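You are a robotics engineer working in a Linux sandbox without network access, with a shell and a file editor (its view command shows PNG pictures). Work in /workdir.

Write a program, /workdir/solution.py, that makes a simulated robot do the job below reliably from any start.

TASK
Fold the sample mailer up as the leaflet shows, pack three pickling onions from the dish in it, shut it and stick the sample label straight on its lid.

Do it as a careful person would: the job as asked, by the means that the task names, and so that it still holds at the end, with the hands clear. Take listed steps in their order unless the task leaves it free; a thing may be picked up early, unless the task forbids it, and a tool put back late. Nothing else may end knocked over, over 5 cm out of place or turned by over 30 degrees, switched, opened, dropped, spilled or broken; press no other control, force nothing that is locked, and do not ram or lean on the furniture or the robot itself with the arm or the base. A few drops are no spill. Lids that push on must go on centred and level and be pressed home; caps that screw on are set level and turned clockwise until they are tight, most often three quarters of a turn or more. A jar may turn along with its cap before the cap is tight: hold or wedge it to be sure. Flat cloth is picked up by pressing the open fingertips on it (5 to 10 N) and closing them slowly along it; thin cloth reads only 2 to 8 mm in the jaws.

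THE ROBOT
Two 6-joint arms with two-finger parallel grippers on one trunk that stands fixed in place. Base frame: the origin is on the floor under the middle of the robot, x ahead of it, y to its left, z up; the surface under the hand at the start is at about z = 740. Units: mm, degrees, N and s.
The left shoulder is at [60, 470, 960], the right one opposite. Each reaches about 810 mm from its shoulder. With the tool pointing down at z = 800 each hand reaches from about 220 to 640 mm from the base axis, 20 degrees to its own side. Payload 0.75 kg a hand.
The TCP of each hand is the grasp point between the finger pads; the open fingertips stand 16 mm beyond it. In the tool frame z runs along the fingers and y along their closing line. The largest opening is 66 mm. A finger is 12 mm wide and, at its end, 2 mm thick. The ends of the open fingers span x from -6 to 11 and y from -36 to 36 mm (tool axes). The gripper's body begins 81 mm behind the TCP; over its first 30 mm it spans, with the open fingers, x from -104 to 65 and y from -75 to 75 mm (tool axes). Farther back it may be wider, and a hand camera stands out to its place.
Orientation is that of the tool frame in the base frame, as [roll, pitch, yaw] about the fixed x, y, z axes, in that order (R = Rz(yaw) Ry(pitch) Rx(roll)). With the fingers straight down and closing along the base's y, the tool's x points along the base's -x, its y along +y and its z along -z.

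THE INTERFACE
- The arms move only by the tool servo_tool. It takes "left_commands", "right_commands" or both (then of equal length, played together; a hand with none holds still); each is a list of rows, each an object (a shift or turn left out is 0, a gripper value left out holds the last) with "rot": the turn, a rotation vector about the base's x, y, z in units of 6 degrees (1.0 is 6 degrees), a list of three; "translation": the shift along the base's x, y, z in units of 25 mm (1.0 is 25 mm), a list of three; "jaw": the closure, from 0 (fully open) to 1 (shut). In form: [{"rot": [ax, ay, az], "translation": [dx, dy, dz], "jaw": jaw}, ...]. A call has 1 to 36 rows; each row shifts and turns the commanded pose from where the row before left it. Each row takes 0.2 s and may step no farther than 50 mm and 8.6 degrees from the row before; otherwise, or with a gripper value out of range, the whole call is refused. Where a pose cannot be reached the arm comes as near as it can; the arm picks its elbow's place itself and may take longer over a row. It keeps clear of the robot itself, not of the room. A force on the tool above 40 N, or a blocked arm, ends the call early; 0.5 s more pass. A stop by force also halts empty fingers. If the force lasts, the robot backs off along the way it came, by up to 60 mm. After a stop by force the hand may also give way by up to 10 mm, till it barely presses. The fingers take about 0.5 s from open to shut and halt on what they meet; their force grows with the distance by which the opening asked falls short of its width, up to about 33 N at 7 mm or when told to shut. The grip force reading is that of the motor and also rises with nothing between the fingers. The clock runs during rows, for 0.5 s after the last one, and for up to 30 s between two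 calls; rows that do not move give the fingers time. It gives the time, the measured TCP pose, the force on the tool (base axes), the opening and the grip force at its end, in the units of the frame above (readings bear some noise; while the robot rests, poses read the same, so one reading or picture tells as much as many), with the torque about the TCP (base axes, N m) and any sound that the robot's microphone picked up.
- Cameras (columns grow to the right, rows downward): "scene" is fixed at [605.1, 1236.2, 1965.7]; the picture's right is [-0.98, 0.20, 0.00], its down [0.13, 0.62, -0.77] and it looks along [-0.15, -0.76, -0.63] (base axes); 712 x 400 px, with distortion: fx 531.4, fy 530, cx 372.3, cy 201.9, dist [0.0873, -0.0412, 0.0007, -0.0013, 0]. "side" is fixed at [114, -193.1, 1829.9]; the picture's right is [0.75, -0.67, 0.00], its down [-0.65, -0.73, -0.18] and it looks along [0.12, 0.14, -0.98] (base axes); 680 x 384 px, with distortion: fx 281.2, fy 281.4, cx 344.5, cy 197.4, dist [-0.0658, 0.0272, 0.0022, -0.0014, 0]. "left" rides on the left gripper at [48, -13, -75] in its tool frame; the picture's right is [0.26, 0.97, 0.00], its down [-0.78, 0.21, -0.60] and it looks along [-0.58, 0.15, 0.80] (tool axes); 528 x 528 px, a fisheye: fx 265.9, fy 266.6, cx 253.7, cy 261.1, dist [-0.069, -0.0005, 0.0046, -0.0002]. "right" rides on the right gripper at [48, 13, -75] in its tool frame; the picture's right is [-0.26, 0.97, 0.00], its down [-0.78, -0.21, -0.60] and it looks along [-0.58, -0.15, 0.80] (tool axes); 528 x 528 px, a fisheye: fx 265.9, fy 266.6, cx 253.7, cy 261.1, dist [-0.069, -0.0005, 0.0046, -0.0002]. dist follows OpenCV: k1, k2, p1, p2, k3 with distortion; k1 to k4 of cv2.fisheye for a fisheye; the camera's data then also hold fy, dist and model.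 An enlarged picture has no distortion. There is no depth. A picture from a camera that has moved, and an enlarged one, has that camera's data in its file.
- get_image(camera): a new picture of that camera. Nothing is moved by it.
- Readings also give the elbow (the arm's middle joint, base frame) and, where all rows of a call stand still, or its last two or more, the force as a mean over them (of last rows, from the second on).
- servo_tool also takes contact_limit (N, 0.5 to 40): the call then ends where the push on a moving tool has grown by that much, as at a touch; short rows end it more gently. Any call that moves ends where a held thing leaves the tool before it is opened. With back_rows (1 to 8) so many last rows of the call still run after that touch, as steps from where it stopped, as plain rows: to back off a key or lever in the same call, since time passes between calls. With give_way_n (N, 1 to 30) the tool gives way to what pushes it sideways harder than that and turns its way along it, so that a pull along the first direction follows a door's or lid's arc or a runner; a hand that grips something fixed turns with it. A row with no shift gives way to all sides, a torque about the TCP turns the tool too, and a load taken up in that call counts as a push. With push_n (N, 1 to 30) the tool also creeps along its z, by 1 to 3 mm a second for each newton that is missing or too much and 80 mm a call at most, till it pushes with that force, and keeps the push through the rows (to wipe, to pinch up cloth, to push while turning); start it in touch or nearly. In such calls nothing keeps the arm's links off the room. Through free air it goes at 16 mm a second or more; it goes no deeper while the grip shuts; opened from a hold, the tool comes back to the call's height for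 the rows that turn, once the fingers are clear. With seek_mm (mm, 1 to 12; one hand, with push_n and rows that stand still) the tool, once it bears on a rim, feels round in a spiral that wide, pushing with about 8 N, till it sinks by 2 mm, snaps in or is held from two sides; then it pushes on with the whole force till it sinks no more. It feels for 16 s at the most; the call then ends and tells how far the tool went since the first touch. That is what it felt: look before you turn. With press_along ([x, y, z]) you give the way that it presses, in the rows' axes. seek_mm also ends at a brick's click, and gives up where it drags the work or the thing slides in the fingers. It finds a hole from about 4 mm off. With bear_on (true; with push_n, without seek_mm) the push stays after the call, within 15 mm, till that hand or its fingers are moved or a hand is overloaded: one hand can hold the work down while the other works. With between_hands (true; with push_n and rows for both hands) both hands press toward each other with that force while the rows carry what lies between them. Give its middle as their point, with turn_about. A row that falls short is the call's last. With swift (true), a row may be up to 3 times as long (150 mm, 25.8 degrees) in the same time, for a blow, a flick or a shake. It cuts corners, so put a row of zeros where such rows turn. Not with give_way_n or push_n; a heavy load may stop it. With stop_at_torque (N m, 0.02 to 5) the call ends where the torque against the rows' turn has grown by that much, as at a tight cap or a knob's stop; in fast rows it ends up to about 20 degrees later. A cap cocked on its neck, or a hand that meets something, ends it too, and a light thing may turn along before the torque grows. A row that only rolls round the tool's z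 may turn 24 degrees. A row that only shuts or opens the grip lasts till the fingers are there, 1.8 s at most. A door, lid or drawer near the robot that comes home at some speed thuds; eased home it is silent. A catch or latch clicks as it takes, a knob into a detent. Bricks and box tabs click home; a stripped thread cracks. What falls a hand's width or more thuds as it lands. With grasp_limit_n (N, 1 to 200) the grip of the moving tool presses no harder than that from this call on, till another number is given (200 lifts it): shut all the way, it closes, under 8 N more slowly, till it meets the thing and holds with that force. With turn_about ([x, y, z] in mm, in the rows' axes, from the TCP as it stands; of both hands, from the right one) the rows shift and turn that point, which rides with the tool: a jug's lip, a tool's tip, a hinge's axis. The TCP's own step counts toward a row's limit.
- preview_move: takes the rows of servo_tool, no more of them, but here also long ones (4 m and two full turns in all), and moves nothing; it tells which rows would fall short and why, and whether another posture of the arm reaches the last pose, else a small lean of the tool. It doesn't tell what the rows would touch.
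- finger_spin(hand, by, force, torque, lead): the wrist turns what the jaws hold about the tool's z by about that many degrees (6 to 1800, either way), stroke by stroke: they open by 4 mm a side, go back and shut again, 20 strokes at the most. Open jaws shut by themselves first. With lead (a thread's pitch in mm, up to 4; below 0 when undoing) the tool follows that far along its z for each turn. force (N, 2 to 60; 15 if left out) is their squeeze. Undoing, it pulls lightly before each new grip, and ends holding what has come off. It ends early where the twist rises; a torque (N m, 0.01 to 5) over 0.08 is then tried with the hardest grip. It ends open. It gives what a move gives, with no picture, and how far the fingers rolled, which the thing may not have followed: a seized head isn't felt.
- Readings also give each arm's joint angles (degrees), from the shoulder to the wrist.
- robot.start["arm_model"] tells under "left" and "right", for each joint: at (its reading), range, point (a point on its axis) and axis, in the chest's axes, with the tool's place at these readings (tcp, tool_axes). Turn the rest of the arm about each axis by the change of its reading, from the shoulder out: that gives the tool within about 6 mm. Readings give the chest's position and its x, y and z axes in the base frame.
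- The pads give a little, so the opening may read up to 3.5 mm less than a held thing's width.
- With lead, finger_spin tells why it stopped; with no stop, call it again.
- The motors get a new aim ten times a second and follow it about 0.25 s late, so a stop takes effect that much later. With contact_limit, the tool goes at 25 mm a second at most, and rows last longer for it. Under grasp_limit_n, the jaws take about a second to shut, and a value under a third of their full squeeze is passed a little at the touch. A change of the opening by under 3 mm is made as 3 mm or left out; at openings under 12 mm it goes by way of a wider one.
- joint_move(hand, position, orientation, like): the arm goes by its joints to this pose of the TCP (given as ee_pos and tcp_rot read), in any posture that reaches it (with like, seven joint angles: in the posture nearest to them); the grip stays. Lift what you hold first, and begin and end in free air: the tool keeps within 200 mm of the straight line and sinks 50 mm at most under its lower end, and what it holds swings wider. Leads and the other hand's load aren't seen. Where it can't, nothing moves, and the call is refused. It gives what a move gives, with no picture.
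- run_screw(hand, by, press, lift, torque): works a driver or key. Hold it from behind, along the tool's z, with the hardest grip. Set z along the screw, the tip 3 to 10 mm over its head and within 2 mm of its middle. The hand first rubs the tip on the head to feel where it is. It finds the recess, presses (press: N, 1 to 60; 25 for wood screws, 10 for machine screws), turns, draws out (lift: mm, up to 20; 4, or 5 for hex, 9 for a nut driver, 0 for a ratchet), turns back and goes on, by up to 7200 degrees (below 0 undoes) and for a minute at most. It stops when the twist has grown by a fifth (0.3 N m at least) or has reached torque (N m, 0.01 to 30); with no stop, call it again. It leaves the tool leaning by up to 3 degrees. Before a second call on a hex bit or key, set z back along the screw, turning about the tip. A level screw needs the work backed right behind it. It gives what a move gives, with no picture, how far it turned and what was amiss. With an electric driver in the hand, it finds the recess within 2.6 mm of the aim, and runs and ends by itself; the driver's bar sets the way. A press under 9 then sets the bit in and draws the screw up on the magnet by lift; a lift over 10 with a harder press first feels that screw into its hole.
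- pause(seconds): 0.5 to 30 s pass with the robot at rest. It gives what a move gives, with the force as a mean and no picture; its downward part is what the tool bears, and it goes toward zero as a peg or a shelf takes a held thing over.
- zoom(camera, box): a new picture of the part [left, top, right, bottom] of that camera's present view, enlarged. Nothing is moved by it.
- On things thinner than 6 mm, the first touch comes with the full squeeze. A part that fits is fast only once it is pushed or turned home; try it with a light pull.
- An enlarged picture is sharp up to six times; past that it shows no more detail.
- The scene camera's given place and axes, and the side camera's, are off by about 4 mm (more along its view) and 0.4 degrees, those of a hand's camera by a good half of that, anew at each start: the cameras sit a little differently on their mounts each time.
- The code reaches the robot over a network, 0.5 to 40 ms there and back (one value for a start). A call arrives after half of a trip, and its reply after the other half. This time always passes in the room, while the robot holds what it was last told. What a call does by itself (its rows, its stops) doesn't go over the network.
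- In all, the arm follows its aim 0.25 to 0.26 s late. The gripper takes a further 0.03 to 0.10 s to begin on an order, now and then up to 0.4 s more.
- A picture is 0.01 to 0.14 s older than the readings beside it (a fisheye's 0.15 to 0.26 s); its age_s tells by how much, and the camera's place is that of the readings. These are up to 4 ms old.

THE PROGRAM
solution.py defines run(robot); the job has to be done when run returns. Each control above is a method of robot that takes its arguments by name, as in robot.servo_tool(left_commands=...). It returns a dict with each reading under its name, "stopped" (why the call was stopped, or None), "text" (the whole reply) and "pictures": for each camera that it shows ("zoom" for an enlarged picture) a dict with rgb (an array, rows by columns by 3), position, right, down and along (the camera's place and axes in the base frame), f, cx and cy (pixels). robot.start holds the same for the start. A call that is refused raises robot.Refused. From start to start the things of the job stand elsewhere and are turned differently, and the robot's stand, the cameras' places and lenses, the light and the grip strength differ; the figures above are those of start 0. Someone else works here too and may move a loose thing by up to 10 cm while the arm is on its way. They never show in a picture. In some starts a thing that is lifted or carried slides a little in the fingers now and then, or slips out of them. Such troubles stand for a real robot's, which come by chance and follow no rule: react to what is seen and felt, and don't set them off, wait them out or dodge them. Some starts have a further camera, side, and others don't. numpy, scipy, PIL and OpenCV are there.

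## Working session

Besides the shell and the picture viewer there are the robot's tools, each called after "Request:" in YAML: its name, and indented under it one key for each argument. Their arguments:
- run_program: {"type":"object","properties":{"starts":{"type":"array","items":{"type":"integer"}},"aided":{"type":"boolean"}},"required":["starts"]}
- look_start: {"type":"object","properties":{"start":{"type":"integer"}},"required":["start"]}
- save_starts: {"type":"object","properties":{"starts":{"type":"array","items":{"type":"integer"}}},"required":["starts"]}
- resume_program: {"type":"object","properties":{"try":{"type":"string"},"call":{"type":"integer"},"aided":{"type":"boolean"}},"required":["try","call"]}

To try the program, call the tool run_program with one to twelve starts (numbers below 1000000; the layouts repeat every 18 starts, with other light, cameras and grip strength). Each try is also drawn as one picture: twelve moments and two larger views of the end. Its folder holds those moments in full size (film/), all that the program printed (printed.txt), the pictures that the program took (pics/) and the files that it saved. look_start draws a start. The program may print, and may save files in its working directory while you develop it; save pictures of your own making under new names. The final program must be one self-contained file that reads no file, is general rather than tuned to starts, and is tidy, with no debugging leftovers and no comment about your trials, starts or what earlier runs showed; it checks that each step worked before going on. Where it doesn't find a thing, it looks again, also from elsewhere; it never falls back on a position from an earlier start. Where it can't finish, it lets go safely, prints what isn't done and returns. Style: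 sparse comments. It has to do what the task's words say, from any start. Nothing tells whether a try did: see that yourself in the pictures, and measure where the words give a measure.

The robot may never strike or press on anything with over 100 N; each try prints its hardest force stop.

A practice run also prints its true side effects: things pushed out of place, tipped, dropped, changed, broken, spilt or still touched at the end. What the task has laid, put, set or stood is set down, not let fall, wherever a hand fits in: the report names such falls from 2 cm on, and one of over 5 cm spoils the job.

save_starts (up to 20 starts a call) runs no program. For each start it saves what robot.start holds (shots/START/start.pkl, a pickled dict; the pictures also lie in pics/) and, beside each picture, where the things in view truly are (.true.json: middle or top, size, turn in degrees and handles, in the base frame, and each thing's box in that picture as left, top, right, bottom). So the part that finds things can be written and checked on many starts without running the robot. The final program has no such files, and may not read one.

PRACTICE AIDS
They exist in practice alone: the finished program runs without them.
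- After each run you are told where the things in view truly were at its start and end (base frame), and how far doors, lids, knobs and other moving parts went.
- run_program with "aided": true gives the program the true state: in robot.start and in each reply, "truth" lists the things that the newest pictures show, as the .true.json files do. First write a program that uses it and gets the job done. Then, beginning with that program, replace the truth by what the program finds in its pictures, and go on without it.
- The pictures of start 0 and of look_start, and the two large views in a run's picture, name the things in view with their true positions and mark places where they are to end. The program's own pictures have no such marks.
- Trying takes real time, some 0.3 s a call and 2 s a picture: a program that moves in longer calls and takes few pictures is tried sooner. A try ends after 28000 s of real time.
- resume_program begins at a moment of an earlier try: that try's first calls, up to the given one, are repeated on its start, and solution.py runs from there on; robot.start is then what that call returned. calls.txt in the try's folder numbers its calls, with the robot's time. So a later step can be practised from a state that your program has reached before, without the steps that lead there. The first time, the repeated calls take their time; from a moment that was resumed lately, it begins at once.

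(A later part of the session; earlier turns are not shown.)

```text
truly, parts that move: sample mailer front wall turns from 90 (shut) to 0 (open) degrees: 0 at the start, 0 to 154.3 on the way, 89.2 at the end; sample mailer right front ear turns from 90 (shut) to 0 (open) degrees: -0 at the start, -48.7 to 161.7 on the way, 89.5 at the end; sample mailer left front ear turns from 90 (shut) to 0 (open) degrees: -0 at the start, -55.5 to 163.3 on the way, 89.5 at the end; sample mailer left inner wall turns from 90 (shut) to 0 (open) degrees: 0 at the start, -0.1 to 110.6 on the way, 92.3 at the end; sample mailer right outer wall turns from 90 (shut) to 0 (open) degrees: -0 at the start, -0.9 to 90.5 on the way, 89.6 at the end; sample mailer back wall turns from 90 (shut) to 0 (open) degrees: -0 at the start, -0 to 104.5 on the way, 91.1 at the end; sample mailer left outer wall turns from 90 (shut) to 0 (open) degrees: -0 at the start, -0.1 to 90.7 on the way, 89.6 at the end; sample mailer left wall top turns from 90 (shut) to 0 (open) degrees: 0 at the start, -0.7 to 97.8 on the way, 87.1 at the end
Not done: sticking on the label (it did not hold).

start 123: the program ran to its end; ended at 1306 s after 1036 calls; force stops 0; side effects: none; picture: runs/133_start123/film.png
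truly, at the start (base frame, mm): sample mailer middle [329.0, 24.0, 741.0], turned -114.0 degrees; pickling onion middle [259.0, 331.0, 764.0], turned -97.0 degrees; sample mailer inside top [332.0, 22.0, 743.0], turned -114.0 degrees; pickling onion middle [333.0, 317.0, 765.0], turned -97.0 degrees; pickling onion middle [409.0, 313.0, 763.0], turned -97.0 degrees; sample label middle [319.0, -429.0, 815.0], turned -53.0 degrees; dish middle [334.0, 322.0, 749.0], turned -97.0 degrees; sample mailer right outer wall middle [275.0, -95.0, 741.0], turned to -0.0 degrees (shut 90.0, open 0.0); sample mailer right wall top middle [260.0, -128.0, 741.0], turned to 0.0 degrees (shut 90.0, open 0.0); sample mailer right front ear middle [199.0, -49.0, 741.0], turned to -0.0 degrees (shut 90.0, open 0.0); sample mailer right back ear middle [359.0, -121.0, 741.0], turned to 0.0 degrees (shut 90.0, open 0.0); sample mailer right inner wall middle [246.0, -160.0, 741.0], turned to 0.0 degrees (shut 90.0, open 0.0); sample mailer left inner wall middle [412.0, 208.0, 741.0], turned to 0.0 degrees (shut 90.0, open 0.0); sample mailer front wall middle [248.0, 61.0, 741.0], turned to 0.0 degrees (shut 90.0, open 0.0); sample mailer back wall middle [410.0, -13.0, 741.0], turned to -0.0 degrees (shut 90.0, open 0.0); sample mailer left wall top middle [397.0, 176.0, 741.0], turned to 0.0 degrees (shut 90.0, open 0.0)
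truly, at the end (base frame, mm): sample mailer middle [404.0, -21.0, 741.0], turned -82.0 degrees; pickling onion middle [417.0, 40.0, 762.0], turned -171.0 degrees; sample mailer inside top [408.0, -20.0, 743.0], turned -82.0 degrees; pickling onion middle [430.0, -74.0, 764.0], turned -171.0 degrees; pickling onion middle [398.0, -23.0, 763.0], turned 9.0 degrees; sample label middle [407.0, -38.0, 806.0], turned -82.0 degrees; sample mailer left wall top middle [391.0, 74.0, 806.0], turned to 92.3 degrees (shut 90.0, open 0.0); sample mailer right wall top middle [418.0, -115.0, 806.0], turned to 92.8 degrees (shut 90.0, open 0.0); sample mailer left outer wall middle [390.0, 77.0, 774.0], turned to 89.6 degrees (shut 90.0, open 0.0); sample mailer left lid wing middle [393.0, 65.0, 780.0], turned to 90.8 degrees (shut 90.0, open 0.0); sample mailer left inner wall middle [391.0, 70.0, 774.0], turned to 87.0 degrees (shut 90.0, open 0.0); sample mailer right outer wall middle [419.0, -118.0, 774.0], turned to 89.6 degrees (shut 90.0, open 0.0); sample mailer right inner wall middle [418.0, -111.0, 774.0], turned to 86.6 degrees (shut 90.0, open 0.0); sample mailer right lid wing middle [417.0, -102.0, 781.0], turned to 101.7 degrees (shut 90.0, open 0.0); label feeder middle [349.0, -406.0, 777.0], turned -53.0 degrees; dish middle [334.0, 322.0, 749.0], turned -97.0 degrees
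truly, parts that move: sample mailer right outer wall turns from 90 (shut) to 0 (open) degrees: -0 at the start, -0.7 to 90.4 on the way, 89.6 at the end; sample mailer right wall top turns from 90 (shut) to 0 (open) degrees: 0 at the start, 0 to 99.8 on the way, 92.8 at the end; sample mailer right front ear turns from 90 (shut) to 0 (open) degrees: -0 at the start, -50.4 to 159.9 on the way, 89.5 at the end; sample mailer right back ear turns from 90 (shut) to 0 (open) degrees: 0 at the start, -60.1 to 159 on the way, 89.5 at the end; sample mailer right inner wall turns from 90 (shut) to 0 (open) degrees: 0 at the start, -0.1 to 106.9 on the way, 86.6 at the end; sample mailer left inner wall turns from 90 (shut) to 0 (open) degrees: 0 at the start, -0.8 to 109.1 on the way, 87 at the end; sample mailer front wall turns from 90 (shut) to 0 (open) degrees: 0 at the start, 0 to 154.7 on the way, 89.2 at the end; sample mailer back wall turns from 90 (shut) to 0 (open) degrees: -0 at the start, -0 to 104.6 on the way, 91.2 at the end

start 112: the program ran to its end; ended at 1253 s after 994 calls; force stops 1, the hardest at 42 N; side effects: none; picture: runs/133_start112/film.png
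truly, at the start (base frame, mm): sample mailer middle [253.0, -23.0, 741.0], turned -101.0 degrees; pickling onion middle [357.0, 408.0, 764.0], turned 164.0 degrees; sample mailer inside top [257.0, -23.0, 743.0], turned -101.0 degrees; pickling onion middle [313.0, 262.0, 763.0], turned 164.0 degrees; pickling onion middle [330.0, 337.0, 765.0], turned 164.0 degrees; sample label middle [316.0, -431.0, 815.0], turned -84.0 degrees; sample mailer back wall middle [341.0, -39.0, 741.0], turned to -0.0 degrees (shut 90.0, open 0.0); sample mailer lid middle [427.0, -55.0, 741.0], turned to -0.0 degrees (shut 90.0, open 0.0); sample mailer right back ear middle [317.0, -157.0, 741.0], turned to 0.0 degrees (shut 90.0, open 0.0); sample mailer right lid wing middle [406.0, -164.0, 741.0], turned to 0.0 degrees (shut 90.0, open 0.0); sample mailer left back ear middle [361.0, 79.0, 741.0], turned to 0.0 degrees (shut 90.0, open 0.0); sample mailer left lid wing middle [447.0, 54.0, 741.0], turned to 0.0 degrees (shut 90.0, open 0.0); sample mailer right outer wall middle [229.0, -151.0, 741.0], turned to -0.0 degrees (shut 90.0, open 0.0); sample mailer tuck flap middle [509.0, -70.0, 741.0], turned to -0.0 degrees (shut 90.0, open 0.0); sample mailer right wall top middle [223.0, -187.0, 741.0], turned to 0.0 degrees (shut 90.0, open 0.0); sample mailer left outer wall middle [277.0, 106.0, 741.0], turned to -0.0 degrees (shut 90.0, open 0.0)
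truly, at the end (base frame, mm): sample mailer middle [399.0, -21.0, 741.0], turned -85.0 degrees; pickling onion middle [405.0, 35.0, 762.0], turned 8.0 degrees; pickling onion middle [437.0, -62.0, 760.0], turned 5.0 degrees; sample label middle [396.0, -39.0, 806.0], turned -84.0 degrees; sample mailer left wall top middle [390.0, 74.0, 806.0], turned to 92.4 degrees (shut 90.0, open 0.0); sample mailer right wall top middle [407.0, -116.0, 806.0], turned to 92.3 degrees (shut 90.0, open 0.0); sample mailer left outer wall middle [390.0, 77.0, 774.0], turned to 89.6 degrees (shut 90.0, open 0.0); sample mailer right outer wall middle [407.0, -119.0, 774.0], turned to 89.6 degrees (shut 90.0, open 0.0); sample mailer left lid wing middle [392.0, 65.0, 780.0], turned to 91.3 degrees (shut 90.0, open 0.0); sample mailer left inner wall middle [391.0, 70.0, 774.0], turned to 86.9 degrees (shut 90.0, open 0.0); sample mailer right inner wall middle [407.0, -112.0, 774.0], turned to 87.1 degrees (shut 90.0, open 0.0); sample mailer right lid wing middle [407.0, -102.0, 781.0], turned to 103.1 degrees (shut 90.0, open 0.0); dish middle [335.0, 335.0, 749.0], turned 164.0 degrees; label feeder middle [354.0, -427.0, 777.0], turned -84.0 degrees; sample mailer lid middle [399.0, -21.0, 804.0], turned to 91.2 degrees (shut 90.0, open 0.0); sample mailer back wall middle [454.0, -16.0, 774.0], turned to 91.2 degrees (shut 90.0, open 0.0)
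truly, parts that move: sample mailer back wall turns from 90 (shut) to 0 (open) degrees: -0 at the start, -0 to 103.7 on the way, 91.2 at the end; sample mailer lid turns from 90 (shut) to 0 (open) degrees: -0 at the start, -1.7 to 91.5 on the way, 91.2 at the end; sample mailer right back ear turns from 90 (shut) to 0 (open) degrees: 0 at the start, -67.6 to 160 on the way, 89.5 at the end; sample mailer right lid wing turns from 90 (shut) to 0 (open) degrees: 0 at the start, -8.1 to 172 on the way, 103.1 at the end; sample mailer left back ear turns from 90 (shut) to 0 (open) degrees: 0 at the start, -67.9 to 162.2 on the way, 89.5 at the end; sample mailer left lid wing turns from 90 (shut) to 0 (open) degrees: 0 at the start, 0 to 172 on the way, 91.3 at the end; sample mailer right outer wall turns from 90 (shut) to 0 (open) degrees: -0 at the start, -0.5 to 90.5 on the way, 89.6 at the end; sample mailer tuck flap turns from 90 (shut) to 0 (open) degrees: -0 at the start, -0 to 141.1 on the way, 88.4 at the end

start 124: the program ran to its end; ended at 1341 s after 1078 calls; force stops 0; side effects: none; picture: runs/133_start124/film.png
truly, at the start (base frame, mm): sample mailer middle [251.0, -28.0, 741.0], turned -77.0 degrees; pickling onion middle [300.0, 266.0, 763.0], turned 99.0 degrees; sample mailer inside top [255.0, -27.0, 743.0], turned -77.0 degrees; pickling onion middle [374.0, 282.0, 765.0], turned 99.0 degrees; pickling onion middle [450.0, 288.0, 764.0], turned 99.0 degrees; sample label middle [319.0, -439.0, 815.0], turned -66.0 degrees; dish middle [375.0, 277.0, 749.0], turned 99.0 degrees; sample mailer back wall middle [338.0, -7.0, 741.0], turned to -0.0 degrees (shut 90.0, open 0.0); sample mailer right outer wall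 middle [281.0, -155.0, 741.0], turned to -0.0 degrees (shut 90.0, open 0.0); sample mailer right back ear middle [364.0, -124.0, 741.0], turned to 0.0 degrees (shut 90.0, open 0.0); sample mailer front wall middle [165.0, -49.0, 741.0], turned to 0.0 degrees (shut 90.0, open 0.0); sample mailer left lid wing middle [397.0, 121.0, 741.0], turned to 0.0 degrees (shut 90.0, open 0.0); sample mailer right wall top middle [290.0, -190.0, 741.0], turned to 0.0 degrees (shut 90.0, open 0.0); sample mailer right front ear middle [194.0, -165.0, 741.0], turned to -0.0 degrees (shut 90.0, open 0.0); sample mailer right inner wall middle [298.0, -225.0, 741.0], turned to 0.0 degrees (shut 90.0, open 0.0); sample mailer lid middle [422.0, 13.0, 741.0], turned to -0.0 degrees (shut 90.0, open 0.0)
truly, at the end (base frame, mm): sample mailer middle [387.0, -29.0, 742.0], turned -91.0 degrees; pickling onion middle [387.0, -1.0, 761.0], turned -125.0 degrees; sample mailer inside top [391.0, -29.0, 743.0], turned -91.0 degrees; pickling onion middle [351.0, -97.0, 767.0], turned 156.0 degrees; pickling onion middle [351.0, -45.0, 762.0], turned -42.0 degrees; sample label middle [319.0, -439.0, 815.0], turned -66.0 degrees; sample mailer left lid wing middle [411.0, 64.0, 856.0], turned to 73.5 degrees (shut 90.0, open 0.0); sample mailer right lid wing middle [406.0, -112.0, 856.0], turned to 102.6 degrees (shut 90.0, open 0.0); sample mailer left wall top middle [389.0, 66.0, 806.0], turned to 95.0 degrees (shut 90.0, open 0.0); sample mailer right wall top middle [384.0, -125.0, 806.0], turned to 93.8 degrees (shut 90.0, open 0.0); sample mailer left outer wall middle [389.0, 69.0, 774.0], turned to 89.6 degrees (shut 90.0, open 0.0); sample mailer right outer wall middle [384.0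, -128.0, 774.0], turned to 89.6 degrees (shut 90.0, open 0.0); sample mailer left inner wall middle [389.0, 62.0, 774.0], turned to 85.2 degrees (shut 90.0, open 0.0); dish middle [375.0, 277.0, 749.0], turned 99.0 degrees; sample mailer left front ear middle [357.0, 66.0, 773.0], turned to 89.5 degrees (shut 90.0, open 0.0); sample mailer right inner wall middle [384.0, -121.0, 774.0], turned to 85.6 degrees (shut 90.0, open 0.0)
truly, parts that move: sample mailer back wall turns from 90 (shut) to 0 (open) degrees: -0 at the start, -0 to 103.2 on the way, 91.2 at the end; sample mailer right outer wall turns from 90 (shut) to 0 (open) degrees: -0 at the start, -0.7 to 90.4 on the way, 89.6 at the end; sample mailer right back ear turns from 90 (shut) to 0 (open) degrees: 0 at the start, -63.6 to 163.3 on the way, 89.5 at the end; sample mailer front wall turns from 90 (shut) to 0 (open) degrees: 0 at the start, 0 to 154.2 on the way, 89.4 at the end; sample mailer left lid wing turns from 90 (shut) to 0 (open) degrees: 0 at the start, -0.1 to 172 on the way, 73.5 at the end; sample mailer right wall top turns from 90 (shut) to 0 (open) degrees: 0 at the start, 0 to 99.8 on the way, 93.8 at the end; sample mailer right front ear turns from 90 (shut) to 0 (open) degrees: -0 at the start, -49.4 to 163.2 on the way, 89.5 at the end; sample mailer right inner wall turns from 90 (shut) to 0 (open) degrees: 0 at the start, 0 to 105.6 on the way, 85.6 at the end
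Not done: shutting the lid, sticking on the label (the lid is blocked).

start 127: the program ran to its end; ended at 681 s after 607 calls; force stops 1, the hardest at 40 N; side effects: none; picture: runs/133_start127/film.png
truly, at the start (base frame, mm): sample mailer middle [336.0, -58.0, 741.0], turned -59.0 degrees; pickling onion middle [351.0, 286.0, 763.0], turned 78.0 degrees; sample mailer inside top [339.0, -56.0, 743.0], turned -59.0 degrees; pickling onion middle [499.0, 254.0, 764.0], turned 78.0 degrees; pickling onion middle [426.0, 275.0, 765.0], turned 78.0 degrees; sample label middle [302.0, -378.0, 815.0], turned -74.0 degrees; sample mailer left lid wing middle [431.0, 128.0, 741.0], turned to 0.0 degrees (shut 90.0, open 0.0); dish middle [425.0, 270.0, 749.0], turned 78.0 degrees; sample mailer left back ear middle [350.0, 90.0, 741.0], turned to 0.0 degrees (shut 90.0, open 0.0); sample mailer left inner wall middle [233.0, 116.0, 741.0], turned to 0.0 degrees (shut 90.0, open 0.0); sample mailer left wall top middle [251.0, 85.0, 741.0], turned to 0.0 degrees (shut 90.0, open 0.0); sample mailer left outer wall middle [269.0, 55.0, 741.0], turned to -0.0 degrees (shut 90.0, open 0.0); sample mailer front wall middle [259.0, -103.0, 741.0], turned to 0.0 degrees (shut 90.0, open 0.0); sample mailer lid middle [488.0, 32.0, 741.0], turned to -0.0 degrees (shut 90.0, open 0.0); sample mailer back wall middle [412.0, -12.0, 741.0], turned to -0.0 degrees (shut 90.0, open 0.0); sample mailer left front ear middle [199.0, 0.0, 741.0], turned to -0.0 degrees (shut 90.0, open 0.0)
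truly, at the end (base frame, mm): sample mailer middle [376.0, -17.0, 742.0], turned -91.0 degrees; pickling onion middle [354.0, 297.0, 763.0], turned 79.0 degrees; sample mailer inside top [380.0, -17.0, 743.0], turned -91.0 degrees; pickling onion middle [502.0, 265.0, 764.0], turned 78.0 degrees; pickling onion middle [430.0, 286.0, 765.0], turned 78.0 degrees; sample label middle [302.0, -383.0, 815.0], turned -77.0 degrees; sample mailer left lid wing middle [463.0, 94.0, 858.0], turned to 0.1 degrees (shut 90.0, open 0.0); sample mailer right lid wing middle [461.0, -128.0, 858.0], turned to -1.1 degrees (shut 90.0, open 0.0); sample mailer left inner wall middle [378.0, 186.0, 742.0], turned to 0.2 degrees (shut 90.0, open 0.0); sample mailer left wall top middle [378.0, 150.0, 742.0], turned to 0.5 degrees (shut 90.0, open 0.0); sample mailer right inner wall middle [374.0, -219.0, 742.0], turned to -0.0 degrees (shut 90.0, open 0.0); sample mailer left back ear middle [417.0, 79.0, 778.0], turned to 87.4 degrees (shut 90.0, open 0.0); sample mailer right wall top middle [374.0, -183.0, 742.0], turned to 0.8 degrees (shut 90.0, open 0.0); dish middle [429.0, 282.0, 749.0], turned 78.0 degrees; sample mailer right back ear middle [415.0, -115.0, 778.0], turned to 82.9 degrees (shut 90.0, open 0.0); sample mailer left outer wall middle [377.0, 114.0, 742.0], turned to 0.0 degrees (shut 90.0, open 0.0)
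truly, parts that move: sample mailer left lid wing turns from 90 (shut) to 0 (open) degrees: 0 at the start, 0 to 0.2 on the way, 0.1 at the end; sample mailer left back ear turns from 90 (shut) to 0 (open) degrees: 0 at the start, -44.4 to 161.8 on the way, 87.4 at the end; sample mailer left inner wall turns from 90 (shut) to 0 (open) degrees: 0 at the start, -0.2 to 0.9 on the way, 0.2 at the end; sample mailer left wall top turns from 90 (shut) to 0 (open) degrees: 0 at the start, -0.8 to 1.1 on the way, 0.5 at the end; sample mailer left outer wall turns from 90 (shut) to 0 (open) degrees: -0 at the start, -0.1 to 1 on the way, 0 at the end; sample mailer front wall turns from 90 (shut) to 0 (open) degrees: 0 at the start, 0 to 152.4 on the way, 78.3 at the end; sample mailer lid turns from 90 (shut) to 0 (open) degrees: -0 at the start, -0.2 to 6.8 on the way, -0.1 at the end; sample mailer back wall turns from 90 (shut) to 0 (open) degrees: -0 at the start, -0 to 104.2 on the way, 76 at the end
Not done: folding the mailer, packing the onions, shutting the lid, sticking on the label (a hand felt no surface under it).

start 128: the program ran to its end; ended at 1325 s after 1061 calls; force stops 2, the hardest at 40 N; side effects: none; picture: runs/133_start128/film.png
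truly, at the start (base frame, mm): sample mailer middle [288.0, 27.0, 741.0], turned -80.0 degrees; pickling onion middle [400.0, 262.0, 763.0], turned -157.0 degrees; sample mailer inside top [292.0, 27.0, 743.0], turned -80.0 degrees; pickling onion middle [341.0, 402.0, 764.0], turned -157.0 degrees; pickling onion middle [365.0, 330.0, 765.0], turned -157.0 degrees; sample label middle [334.0, -396.0, 815.0], turned -107.0 degrees; dish middle [370.0, 332.0, 749.0], turned -157.0 degrees; sample mailer left lid wing middle [442.0, 167.0, 741.0], turned to 0.0 degrees (shut 90.0, open 0.0); sample mailer right back ear middle [395.0, -76.0, 741.0], turned to 0.0 degrees (shut 90.0, open 0.0); sample mailer right outer wall middle [310.0, -102.0, 741.0], turned to -0.0 degrees (shut 90.0, open 0.0); sample mailer right wall top middle [317.0, -138.0, 741.0], turned to 0.0 degrees (shut 90.0, open 0.0); sample mailer back wall middle [375.0, 42.0, 741.0], turned to -0.0 degrees (shut 90.0, open 0.0); sample mailer left back ear middle [353.0, 160.0, 741.0], turned to 0.0 degrees (shut 90.0, open 0.0); sample mailer right inner wall middle [323.0, -172.0, 741.0], turned to 0.0 degrees (shut 90.0, open 0.0); sample mailer right lid wing middle [481.0, -52.0, 741.0], turned to 0.0 degrees (shut 90.0, open 0.0); sample mailer right front ear middle [222.0, -107.0, 741.0], turned to -0.0 degrees (shut 90.0, open 0.0)
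truly, at the end (base frame, mm): sample mailer middle [397.0, -30.0, 741.0], turned -84.0 degrees; pickling onion middle [406.0, 28.0, 762.0], turned 7.0 degrees; sample mailer inside top [401.0, -29.0, 743.0], turned -84.0 degrees; pickling onion middle [432.0, -83.0, 764.0], turned 9.0 degrees; pickling onion middle [385.0, -35.0, 763.0], turned 7.0 degrees; sample label middle [397.0, -49.0, 806.0], turned -85.0 degrees; sample mailer left wall top middle [387.0, 65.0, 807.0], turned to 87.0 degrees (shut 90.0, open 0.0); sample mailer right wall top middle [407.0, -125.0, 806.0], turned to 91.7 degrees (shut 90.0, open 0.0); sample mailer left outer wall middle [387.0, 68.0, 774.0], turned to 89.6 degrees (shut 90.0, open 0.0); sample mailer left inner wall middle [387.0, 61.0, 775.0], turned to 92.3 degrees (shut 90.0, open 0.0); sample mailer right outer wall middle [407.0, -128.0, 774.0], turned to 89.6 degrees (shut 90.0, open 0.0); sample mailer left lid wing middle [389.0, 55.0, 780.0], turned to 94.1 degrees (shut 90.0, open 0.0); sample mailer right inner wall middle [406.0, -121.0, 774.0], turned to 87.7 degrees (shut 90.0, open 0.0); sample mailer left front ear middle [355.0, 61.0, 773.0], turned to 89.5 degrees (shut 90.0, open 0.0); sample mailer right lid wing middle [406.0, -111.0, 781.0], turned to 101.7 degrees (shut 90.0, open 0.0); label feeder middle [370.0, -406.0, 777.0], turned -107.0 degrees
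truly, parts that move: sample mailer left lid wing turns from 90 (shut) to 0 (open) degrees: 0 at the start, 0 to 172 on the way, 94.1 at the end; sample mailer right back ear turns from 90 (shut) to 0 (open) degrees: 0 at the start, -62.4 to 160.9 on the way, 89.5 at the end; sample mailer right outer wall turns from 90 (shut) to 0 (open) degrees: -0 at the start, -0.5 to 90.4 on the way, 89.6 at the end; sample mailer right wall top turns from 90 (shut) to 0 (open) degrees: 0 at the start, 0 to 99.7 on the way, 91.7 at the end; sample mailer back wall turns from 90 (shut) to 0 (open) degrees: -0 at the start, -0 to 104.5 on the way, 91.2 at the end; sample mailer left back ear turns from 90 (shut) to 0 (open) degrees: 0 at the start, -62.4 to 163.7 on the way, 89.5 at the end; sample mailer right inner wall turns from 90 (shut) to 0 (open) degrees: 0 at the start, -0.1 to 106.4 on the way, 87.7 at the end; sample mailer right lid wing turns from 90 (shut) to 0 (open) degrees: 0 at the start, -5.7 to 172 on the way, 101.7 at the end

start 129: the program ran to its end; ended at 1344 s after 1060 calls; force stops 0; side effects: none; picture: runs/133_start129/film.png
truly, at the start (base frame, mm): sample mailer middle [292.0, -5.0, 741.0], turned -128.0 degrees; pickling onion middle [365.0, 387.0, 763.0], turned 42.0 degrees; sample mailer inside top [295.0, -7.0, 743.0], turned -128.0 degrees; pickling onion middle [420.0, 334.0, 765.0], turned 42.0 degrees; pickling onion middle [467.0, 274.0, 764.0], turned 42.0 degrees; sample label middle [290.0, -420.0, 815.0], turned -82.0 degrees; sample mailer back wall middle [363.0, -59.0, 741.0], turned to -0.0 degrees (shut 90.0, open 0.0); sample mailer right outer wall middle [212.0, -108.0, 741.0], turned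 to -0.0 degrees (shut 90.0, open 0.0); sample mailer right back ear middle [288.0, -153.0, 741.0], turned to 0.0 degrees (shut 90.0, open 0.0); dish middle [416.0, 330.0, 749.0], turned 42.0 degrees; sample mailer front wall middle [222.0, 50.0, 741.0], turned to 0.0 degrees (shut 90.0, open 0.0); sample mailer right wall top middle [190.0, -136.0, 741.0], turned to 0.0 degrees (shut 90.0, open 0.0); sample mailer right front ear middle [149.0, -46.0, 741.0], turned to -0.0 degrees (shut 90.0, open 0.0); sample mailer lid middle [432.0, -113.0, 741.0], turned to -0.0 degrees (shut 90.0, open 0.0); sample mailer right inner wall middle [168.0, -164.0, 741.0], turned to 0.0 degrees (shut 90.0, open 0.0); sample mailer left outer wall middle [373.0, 99.0, 741.0], turned to -0.0 degrees (shut 90.0, open 0.0)
truly, at the end (base frame, mm): sample mailer middle [400.0, -25.0, 741.0], turned -84.0 degrees; pickling onion middle [413.0, 32.0, 763.0], turned -173.0 degrees; sample mailer inside top [404.0, -24.0, 743.0], turned -84.0 degrees; pickling onion middle [419.0, -75.0, 764.0], turned -171.0 degrees; pickling onion middle [383.0, -26.0, 762.0], turned -174.0 degrees; sample label middle [402.0, -44.0, 806.0], turned -84.0 degrees; sample mailer left wall top middle [390.0, 70.0, 806.0], turned to 92.6 degrees (shut 90.0, open 0.0); sample mailer right wall top middle [410.0, -119.0, 806.0], turned to 91.2 degrees (shut 90.0, open 0.0); sample mailer left outer wall middle [389.0, 73.0, 774.0], turned to 89.6 degrees (shut 90.0, open 0.0); sample mailer left lid wing middle [392.0, 61.0, 780.0], turned to 92.1 degrees (shut 90.0, open 0.0); sample mailer right outer wall middle [410.0, -123.0, 774.0], turned to 89.6 degrees (shut 90.0, open 0.0); sample mailer left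 inner wall middle [390.0, 66.0, 774.0], turned to 86.7 degrees (shut 90.0, open 0.0); sample mailer right inner wall middle [410.0, -116.0, 774.0], turned to 88.2 degrees (shut 90.0, open 0.0); sample mailer right lid wing middle [410.0, -106.0, 781.0], turned to 103.0 degrees (shut 90.0, open 0.0); dish middle [416.0, 330.0, 749.0], turned 42.0 degrees; label feeder middle [327.0, -414.0, 777.0], turned -82.0 degrees
truly, parts that move: sample mailer back wall turns from 90 (shut) to 0 (open) degrees: -0 at the start, -0 to 103.2 on the way, 91.2 at the end; sample mailer right outer wall turns from 90 (shut) to 0 (open) degrees: -0 at the start, -0.7 to 90.4 on the way, 89.6 at the end; sample mailer right back ear turns from 90 (shut) to 0 (open) degrees: 0 at the start, -43.5 to 160.3 on the way, 89.5 at the end; sample mailer front wall turns from 90 (shut) to 0 (open) degrees: 0 at the start, 0 to 155.5 on the way, 89.2 at the end; sample mailer right wall top turns from 90 (shut) to 0 (open) degrees: 0 at the start, 0 to 99.8 on the way, 91.2 at the end; sample mailer right front ear turns from 90 (shut) to 0 (open) degrees: -0 at the start, -53.3 to 164.1 on the way, 89.5 at the end; sample mailer lid turns from 90 (shut) to 0 (open) degrees: -0 at the start, -5.4 to 91.5 on the way, 91.2 at the end; sample mailer right inner wall turns from 90 (shut) to 0 (open) degrees: 0 at the start, 0 to 105.5 on the way, 88.2 at the end

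start 132: the program ran to its end; ended at 1469 s after 1184 calls; force stops 0; side effects: none; picture: runs/133_start132/film.png
truly, at the start (base frame, mm): sample mailer middle [257.0, -26.0, 741.0], turned -119.0 degrees; pickling onion middle [319.0, 399.0, 763.0], turned -16.0 degrees; sample mailer inside top [261.0, -28.0, 743.0], turned -119.0 degrees; pickling onion middle [303.0, 324.0, 765.0], turned -16.0 degrees; pickling onion middle [277.0, 253.0, 764.0], turned -16.0 degrees; sample label middle [310.0, -417.0, 815.0], turned -89.0 degrees; sample mailer back wall middle [335.0, -70.0, 741.0], turned to -0.0 degrees (shut 90.0, open 0.0); sample mailer lid middle [412.0, -112.0, 741.0], turned to -0.0 degrees (shut 90.0, open 0.0); sample mailer right back ear middle [276.0, -174.0, 741.0], turned to 0.0 degrees (shut 90.0, open 0.0); sample mailer right lid wing middle [358.0, -209.0, 741.0], turned to 0.0 degrees (shut 90.0, open 0.0); sample mailer left back ear middle [392.0, 36.0, 741.0], turned to 0.0 degrees (shut 90.0, open 0.0); sample mailer left lid wing middle [465.0, -15.0, 741.0], turned to 0.0 degrees (shut 90.0, open 0.0); sample mailer right outer wall middle [194.0, -141.0, 741.0], turned to -0.0 degrees (shut 90.0, open 0.0); sample mailer tuck flap middle [485.0, -152.0, 741.0], turned to -0.0 degrees (shut 90.0, open 0.0); dish middle [298.0, 326.0, 749.0], turned -16.0 degrees; sample mailer left outer wall middle [321.0, 88.0, 741.0], turned to -0.0 degrees (shut 90.0, open 0.0)
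truly, at the end (base frame, mm): sample mailer middle [383.0, -35.0, 741.0], turned -83.0 degrees; pickling onion middle [398.0, 26.0, 763.0], turned -173.0 degrees; sample mailer inside top [387.0, -35.0, 743.0], turned -83.0 degrees; pickling onion middle [407.0, -86.0, 764.0], turned -172.0 degrees; pickling onion middle [369.0, -37.0, 762.0], turned -176.0 degrees; sample label middle [387.0, -53.0, 806.0], turned -84.0 degrees; sample mailer left wall top middle [372.0, 59.0, 806.0], turned to 92.5 degrees (shut 90.0, open 0.0); sample mailer right wall top middle [394.0, -130.0, 806.0], turned to 94.1 degrees (shut 90.0, open 0.0); sample mailer left outer wall middle [372.0, 63.0, 774.0], turned to 89.6 degrees (shut 90.0, open 0.0); sample mailer right outer wall middle [394.0, -133.0, 774.0], turned to 89.6 degrees (shut 90.0, open 0.0); sample mailer left lid wing middle [374.0, 51.0, 780.0], turned to 90.7 degrees (shut 90.0, open 0.0); sample mailer left inner wall middle [373.0, 56.0, 774.0], turned to 86.9 degrees (shut 90.0, open 0.0); sample mailer right front ear middle [362.0, -133.0, 773.0], turned to 89.5 degrees (shut 90.0, open 0.0); sample mailer right inner wall middle [393.0, -126.0, 774.0], turned to 85.3 degrees (shut 90.0, open 0.0); sample mailer left front ear middle [341.0, 56.0, 773.0], turned to 89.5 degrees (shut 90.0, open 0.0); sample mailer right lid wing middle [393.0, -116.0, 781.0], turned to 103.0 degrees (shut 90.0, open 0.0)
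truly, parts that move: sample mailer back wall turns from 90 (shut) to 0 (open) degrees: -0 at the start, -0 to 104.6 on the way, 91.2 at the end; sample mailer lid turns from 90 (shut) to 0 (open) degrees: -0 at the start, -9.2 to 91.5 on the way, 91.2 at the end; sample mailer right back ear turns from 90 (shut) to 0 (open) degrees: 0 at the start, -58.3 to 161.7 on the way, 89.5 at the end; sample mailer right lid wing turns from 90 (shut) to 0 (open) degrees: 0 at the start, -7.8 to 172 on the way, 103 at the end; sample mailer left back ear turns from 90 (shut) to 0 (open) degrees: 0 at the start, -58.3 to 159.3 on the way, 89.5 at the end; sample mailer left lid wing turns from 90 (shut) to 0 (open) degrees: 0 at the start, 0 to 172 on the way, 90.7 at the end; sample mailer right outer wall turns from 90 (shut) to 0 (open) degrees: -0 at the start, -0.5 to 90.5 on the way, 89.6 at the end; sample mailer tuck flap turns from 90 (shut) to 0 (open) degrees: -0 at the start, -0 to 139.5 on the way, 88.4 at the end

start 133: the program ran to its end; ended at 1313 s after 1047 calls; force stops 1, the hardest at 40 N; side effects: none; picture: runs/133_start133/film.png
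truly, at the start (base frame, mm): sample mailer middle [338.0, -23.0, 741.0], turned -60.0 degrees; pickling onion middle [272.0, 278.0, 764.0], turned -90.0 degrees; sample mailer inside top [341.0, -21.0, 743.0], turned -60.0 degrees; pickling onion middle [348.0, 272.0, 765.0], turned -90.0 degrees; pickling onion middle [424.0, 277.0, 763.0], turned -90.0 degrees; sample label middle [338.0, -425.0, 815.0], turned -69.0 degrees; dish middle [348.0, 277.0, 749.0], turned -90.0 degrees; sample mailer left lid wing middle [435.0, 162.0, 741.0], turned to 0.0 degrees (shut 90.0, open 0.0); sample mailer left back ear middle [353.0, 125.0, 741.0], turned to 0.0 degrees (shut 90.0, open 0.0); sample mailer front wall middle [261.0, -67.0, 741.0], turned to 0.0 degrees (shut 90.0, open 0.0); sample mailer left inner wall middle [236.0, 152.0, 741.0], turned to 0.0 degrees (shut 90.0, open 0.0); sample mailer left wall top middle [254.0, 122.0, 741.0], turned to 0.0 degrees (shut 90.0, open 0.0); sample mailer left outer wall middle [272.0, 91.0, 741.0], turned to -0.0 degrees (shut 90.0, open 0.0); sample mailer right front ear middle [322.0, -170.0, 741.0], turned to -0.0 degrees (shut 90.0, open 0.0); sample mailer left front ear middle [202.0, 37.0, 741.0], turned to -0.0 degrees (shut 90.0, open 0.0); sample mailer lid middle [490.0, 66.0, 741.0], turned to -0.0 degrees (shut 90.0, open 0.0)
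truly, at the end (base frame, mm): sample mailer middle [388.0, -19.0, 741.0], turned -83.0 degrees; pickling onion middle [398.0, 41.0, 764.0], turned -173.0 degrees; sample mailer inside top [392.0, -18.0, 743.0], turned -83.0 degrees; pickling onion middle [413.0, -68.0, 762.0], turned -175.0 degrees; pickling onion middle [374.0, -22.0, 763.0], turned -175.0 degrees; sample label middle [389.0, -37.0, 806.0], turned -84.0 degrees; sample mailer left wall top middle [376.0, 76.0, 806.0], turned to 92.5 degrees (shut 90.0, open 0.0); sample mailer right wall top middle [399.0, -113.0, 806.0], turned to 93.9 degrees (shut 90.0, open 0.0); sample mailer left outer wall middle [376.0, 79.0, 774.0], turned to 89.6 degrees (shut 90.0, open 0.0); sample mailer left lid wing middle [379.0, 67.0, 780.0], turned to 91.3 degrees (shut 90.0, open 0.0); sample mailer left inner wall middle [377.0, 72.0, 774.0], turned to 86.9 degrees (shut 90.0, open 0.0); sample mailer right outer wall middle [399.0, -116.0, 774.0], turned to 89.6 degrees (shut 90.0, open 0.0); dish middle [348.0, 277.0, 749.0], turned -90.0 degrees; sample mailer right inner wall middle [399.0, -109.0, 774.0], turned to 85.5 degrees (shut 90.0, open 0.0); sample mailer right lid wing middle [398.0, -100.0, 781.0], turned to 103.1 degrees (shut 90.0, open 0.0); label feeder middle [374.0, -411.0, 777.0], turned -69.0 degrees
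truly, parts that move: sample mailer left lid wing turns from 90 (shut) to 0 (open) degrees: 0 at the start, 0 to 172 on the way, 91.3 at the end; sample mailer left back ear turns from 90 (shut) to 0 (open) degrees: 0 at the start, -55.8 to 162.4 on the way, 89.5 at the end; sample mailer front wall turns from 90 (shut) to 0 (open) degrees: 0 at the start, 0 to 154.8 on the way, 89.2 at the end; sample mailer left inner wall turns from 90 (shut) to 0 (open) degrees: 0 at the start, 0 to 108.8 on the way, 86.9 at the end; sample mailer left wall top turns from 90 (shut) to 0 (open) degrees: 0 at the start, -0.8 to 99.4 on the way, 92.5 at the end; sample mailer left outer wall turns from 90 (shut) to 0 (open) degrees: -0 at the start, -0.1 to 90.4 on the way, 89.6 at the end; sample mailer right front ear turns from 90 (shut) to 0 (open) degrees: -0 at the start, -51.2 to 163.7 on the way, 89.5 at the end; sample mailer left front ear turns from 90 (shut) to 0 (open) degrees: -0 at the start, -57.2 to 162.5 on the way, 89.5 at the end

start 138: the program ran to its end; ended at 1348 s after 1076 calls; force stops 0; side effects: none; picture: runs/133_start138/film.png
truly, at the start (base frame, mm): sample mailer middle [316.0, -47.0, 741.0], turned -95.0 degrees; pickling onion middle [337.0, 317.0, 765.0], turned 68.0 degrees; sample mailer inside top [320.0, -47.0, 743.0], turned -95.0 degrees; pickling onion middle [406.0, 285.0, 764.0], turned 68.0 degrees; pickling onion middle [265.0, 341.0, 763.0], turned 68.0 degrees; sample label middle [273.0, -409.0, 815.0], turned -108.0 degrees; sample mailer front wall middle [228.0, -39.0, 741.0], turned to 0.0 degrees (shut 90.0, open 0.0); dish middle [335.0, 313.0, 749.0], turned 68.0 degrees; sample mailer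 back wall middle [405.0, -55.0, 741.0], turned to -0.0 degrees (shut 90.0, open 0.0); sample mailer right front ear middle [218.0, -159.0, 741.0], turned to -0.0 degrees (shut 90.0, open 0.0); sample mailer right outer wall middle [305.0, -177.0, 741.0], turned to -0.0 degrees (shut 90.0, open 0.0); sample mailer left front ear middle [239.0, 80.0, 741.0], turned to -0.0 degrees (shut 90.0, open 0.0); sample mailer left outer wall middle [327.0, 84.0, 741.0], turned to -0.0 degrees (shut 90.0, open 0.0); sample mailer right back ear middle [393.0, -174.0, 741.0], turned to 0.0 degrees (shut 90.0, open 0.0); sample mailer right wall top middle [301.0, -213.0, 741.0], turned to 0.0 degrees (shut 90.0, open 0.0); sample mailer left back ear middle [414.0, 65.0, 741.0], turned to 0.0 degrees (shut 90.0, open 0.0)
truly, at the end (base frame, mm): sample mailer middle [385.0, -28.0, 741.0], turned -84.0 degrees; pickling onion middle [404.0, 34.0, 763.0], turned 8.0 degrees; sample mailer inside top [389.0, -27.0, 743.0], turned -84.0 degrees; pickling onion middle [421.0, -80.0, 764.0], turned 9.0 degrees; pickling onion middle [376.0, -30.0, 762.0], turned -174.0 degrees; sample label middle [387.0, -46.0, 806.0], turned -85.0 degrees; sample mailer left wall top middle [375.0, 67.0, 806.0], turned to 92.5 degrees (shut 90.0, open 0.0); sample mailer right wall top middle [395.0, -122.0, 806.0], turned to 93.7 degrees (shut 90.0, open 0.0); sample mailer left outer wall middle [374.0, 70.0, 774.0], turned to 89.6 degrees (shut 90.0, open 0.0); sample mailer left lid wing middle [377.0, 58.0, 780.0], turned to 91.2 degrees (shut 90.0, open 0.0); sample mailer left inner wall middle [375.0, 63.0, 774.0], turned to 86.8 degrees (shut 90.0, open 0.0); sample mailer right outer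 wall middle [395.0, -126.0, 774.0], turned to 89.6 degrees (shut 90.0, open 0.0); sample mailer left front ear middle [343.0, 64.0, 773.0], turned to 89.5 degrees (shut 90.0, open 0.0); sample mailer right inner wall middle [394.0, -119.0, 774.0], turned to 85.7 degrees (shut 90.0, open 0.0); sample mailer right lid wing middle [394.0, -109.0, 781.0], turned to 102.5 degrees (shut 90.0, open 0.0); dish middle [335.0, 313.0, 749.0], turned 68.0 degrees
truly, parts that move: sample mailer front wall turns from 90 (shut) to 0 (open) degrees: 0 at the start, 0 to 154.6 on the way, 89.2 at the end; sample mailer back wall turns from 90 (shut) to 0 (open) degrees: -0 at the start, -0 to 104.6 on the way, 91.2 at the end; sample mailer right front ear turns from 90 (shut) to 0 (open) degrees: -0 at the start, -50.5 to 159.1 on the way, 89.5 at the end; sample mailer right outer wall turns from 90 (shut) to 0 (open) degrees: -0 at the start, -0.1 to 90.4 on the way, 89.6 at the end; sample mailer left front ear turns from 90 (shut) to 0 (open) degrees: -0 at the start, -56.6 to 163.7 on the way, 89.5 at the end; sample mailer left outer wall turns from 90 (shut) to 0 (open) degrees: -0 at the start, -0.1 to 90.4 on the way, 89.6 at the end; sample mailer right back ear turns from 90 (shut) to 0 (open) degrees: 0 at the start, -54.6 to 162.3 on the way, 89.5 at the end; sample mailer right wall top turns from 90 (shut) to 0 (open) degrees: 0 at the start, 0 to 99.3 on the way, 93.7 at the end
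```

```bash
cd /workdir; wc -l src/*.py; cat mk.sh; ls runs | tail -30
```

```text
    81 src/a_head.py
    68 src/b_cam.py
    91 src/c_model.py
   254 src/d_fit.py
    81 src/d_things.py
   223 src/e_arm.py
   124 src/f_rig.py
   307 src/g_job.py
   342 src/h_fold.py
   218 src/i_pack.py
   101 src/j_label.py
   197 src/k_run.py
  2087 total
#!/bin/bash
cd /workdir; cat src/*.py "$@" > solution.py; cat src/*.py > lib.py; python3 -c "import ast;ast.parse(open('solution.py').read())"
125_start125
126_start108
126_start113
126_start119
126_start121
126_start124
127_start121
128_start121
129_start108
129_start112
129_start121
129_start124
129_start31
130_start124
131_start108
131_start121
131_start124
132_start124
133_start112
133_start118
133_start119
133_start121
133_start123
133_start124
133_start127
133_start128
133_start129
133_start132
133_start133
133_start138
```

```bash
cd /workdir; cat src/j_label.py
```

```text
LID_TOP = 67.5


class Labeller(Packer):
    """The label: its free end is curled up between upright fingers, then it is laid on the lid."""

    def find_label(self):
        """Where the label lies on its feeder."""
        rig, hand = self.rig, self.hand(1)
        for at in ((340, -385, 940), (400, -330, 980), (300, -440, 960)):
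            self.go(1, pose(aim(-Z, -X), at), 0)
            shot = rig.shot(hand.name)
            place, clear = max((fit_label([shot], guess) for guess in spot_labels(shot)), key=lambda found: found[1])
            log("label", place, round(clear, 2))
            if clear > 0.45:
                self.around["feeder"] = apply(label_frame(place, TABLE), box_points((-22, -60, 0), (99, 60, 76), 10))
                return place
        raise Failed("there is no label on the feeder")

    def take_label(self):
        rig, hand = self.rig, self.hand(1)
        place = self.find_label()
        self.go(1, label_frame(place) @ pose(aim(-Z, -Y), (10, 45, 60)), 0)
        place, clear = fit_label([rig.shot(hand.name)], place, reach=6)
        log("label", place, round(clear, 2))
        if clear < 0.35:
            raise Moved("the label has been moved")
        L = label_frame(place)

        def at(R, along, up, gap=66.0):
            """The middle of the pad on the robot's side, measured from the label's free end."""
            return L @ pose(R, vec(along - 45, 0, up) - R @ (2, -np.sign(R[0, 1]) * gap / 2, 0))

        for tilt, askew in ((16, 0), (11, 16), (6, 22), (2, 26)):
            first, last = (turn(X, -a) @ turn(Z, -a) @ aim(-lean(-t), -Y) for t, a in ((tilt, askew), (tilt - 6, 0)))
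            low = -16 * first[2, 2] - 66 * abs(first[2, 1])
            if rig.reaches(hand, at(first, -14, low)) and rig.reaches(hand, at(last, 6, 23, 0)):
                break
        log("stance", tilt, low)
        self.go(1, at(first, -18, 32), 0, 100)
        self.land({hand: at(first, -8.5, low)}, 3)
        rig.fly({hand: [(at(first, -6, low + 2.5), 0, np.zeros(3))]}, speed=3, within=1.5)
        rig.move({hand: [at(first, 4, 16), at(last, 12, 24)]}, speed=2, spin=3)
        label_state(self, 'curl', L)
        gaps = [*range(66, 11, -6), 0, 0, 0, 0]
        steps = [(at(last, max(12, 20 - gap / 3), 26, gap), 1 - late / 66) for late, gap in zip(gaps, gaps[1:])]
        rig.move({hand: steps}, speed=6.5, grasp_limit_n=200)
        label_state(self, 'shut', L)
        rig.move({hand: [at(last, *to, 0) for to in ((36, 52), (80, 102), (92, 128))]}, speed=4.5)
        label_state(self, 'off', L)

    def lay_label(self, free=65):
        rig, hand, holder = self.rig, self.hand(1), self.hand(-1)

        def at(v, w, slope=50, gap=0):
            """The lower fingertip, measured from where the label's far end is to lie."""
            return self.tool(1, vec(18, 39.5 + v, LID_TOP + w), lean(90 - slope, -90), X, -Y, gap), 1 - gap / 66

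        for _ in range(3):
            self.go(1, *at(-free * cos(50), free * sin(50) + 20), 170)
            if self.look() < 6:
                break
        rig.fly({hand: [at(-free * cos(50), free * sin(50) + 4)]}, within=1)
        rig.move({hand: [at(-(free - 1.5) * cos(a), (free - 1.5) * sin(a)) for a in (46, 46, 35, 22, 8, 8)]}, speed=3)
        label_state(self, 'lay', self.mailer.T)
        T = self.tool(-1, vec(-12, 21, LID_TOP), lean(52, 15), facing(52, 15, 90))
        self.go(-1, shifted(T, 22 * Z), 1, 120)
        self.touch({holder: T}, 6)
        rig.move({hand: [at(1.5 - free, 7, 50, gap) for gap in (7, 14, 20, 20)]})
        rig.move({hand: [at(-20 - free, 8, 50, 20), at(-38 - free, 8, 52, 20)]}, speed=3)
        label_state(self, 'pulled', self.mailer.T)
        self.lift_off(1, -1)

    def label_on_lid(self):
        """The label's place on the lid (u, v and its turn from straight), if it is there."""
        rig, T = self.rig, self.mailer.T
        self.go(1, self.tool(1, vec(45, 0, 140), lean(10), -X), 1, 140)
        place, clear = fit_label([rig.shot("right")], vec(*apply(T, (17, 0, 0))[:2], self.mailer.place[2] + 90), TABLE + LID_TOP, 20)
        found = vec(*apply(inv(T), (*place[:2], TABLE))[:2], place[2] - self.mailer.place[2] - 90)
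        log("on lid", found, round(clear, 2))
        return found if clear > 0.25 else None

    def smooth_label(self, u, v):
        """Wipes the label down, along its middle and its sides, while the other hand holds the lid."""
        rig, hand = self.rig, self.hand(1)

        def at(across, along):
            return self.tool(1, vec(u + across, v + along, LID_TOP), lean(25, -20), facing(25, -20, 0))

        T = self.tool(-1, vec(66, 0, LID_TOP), lean(34))
        self.travel({hand: (shifted(at(0, 40), 20 * Z), 1), self.hand(-1): (shifted(T, 20 * Z), 1)}, 120)
        self.confirm()
        self.touch({self.hand(-1): T}, 9)
        height = self.touch({hand: at(0, 40)}, 4)[0]
        stops = np.array([(0, 40), (0, 36), (0, -42), (18, -40), (18, 40), (-18, 40), (-18, -44)])
        for a, b in zip(stops, stops[1:]):
            self.work({hand: [(shifted(at(*b), height * Z), 1, self.along(1, vec(*2 * unit(b - a), -4)))]}, speed=5)
        label_state(self, 'wiped', self.mailer.T)
        self.lift_off(1, -1)
```

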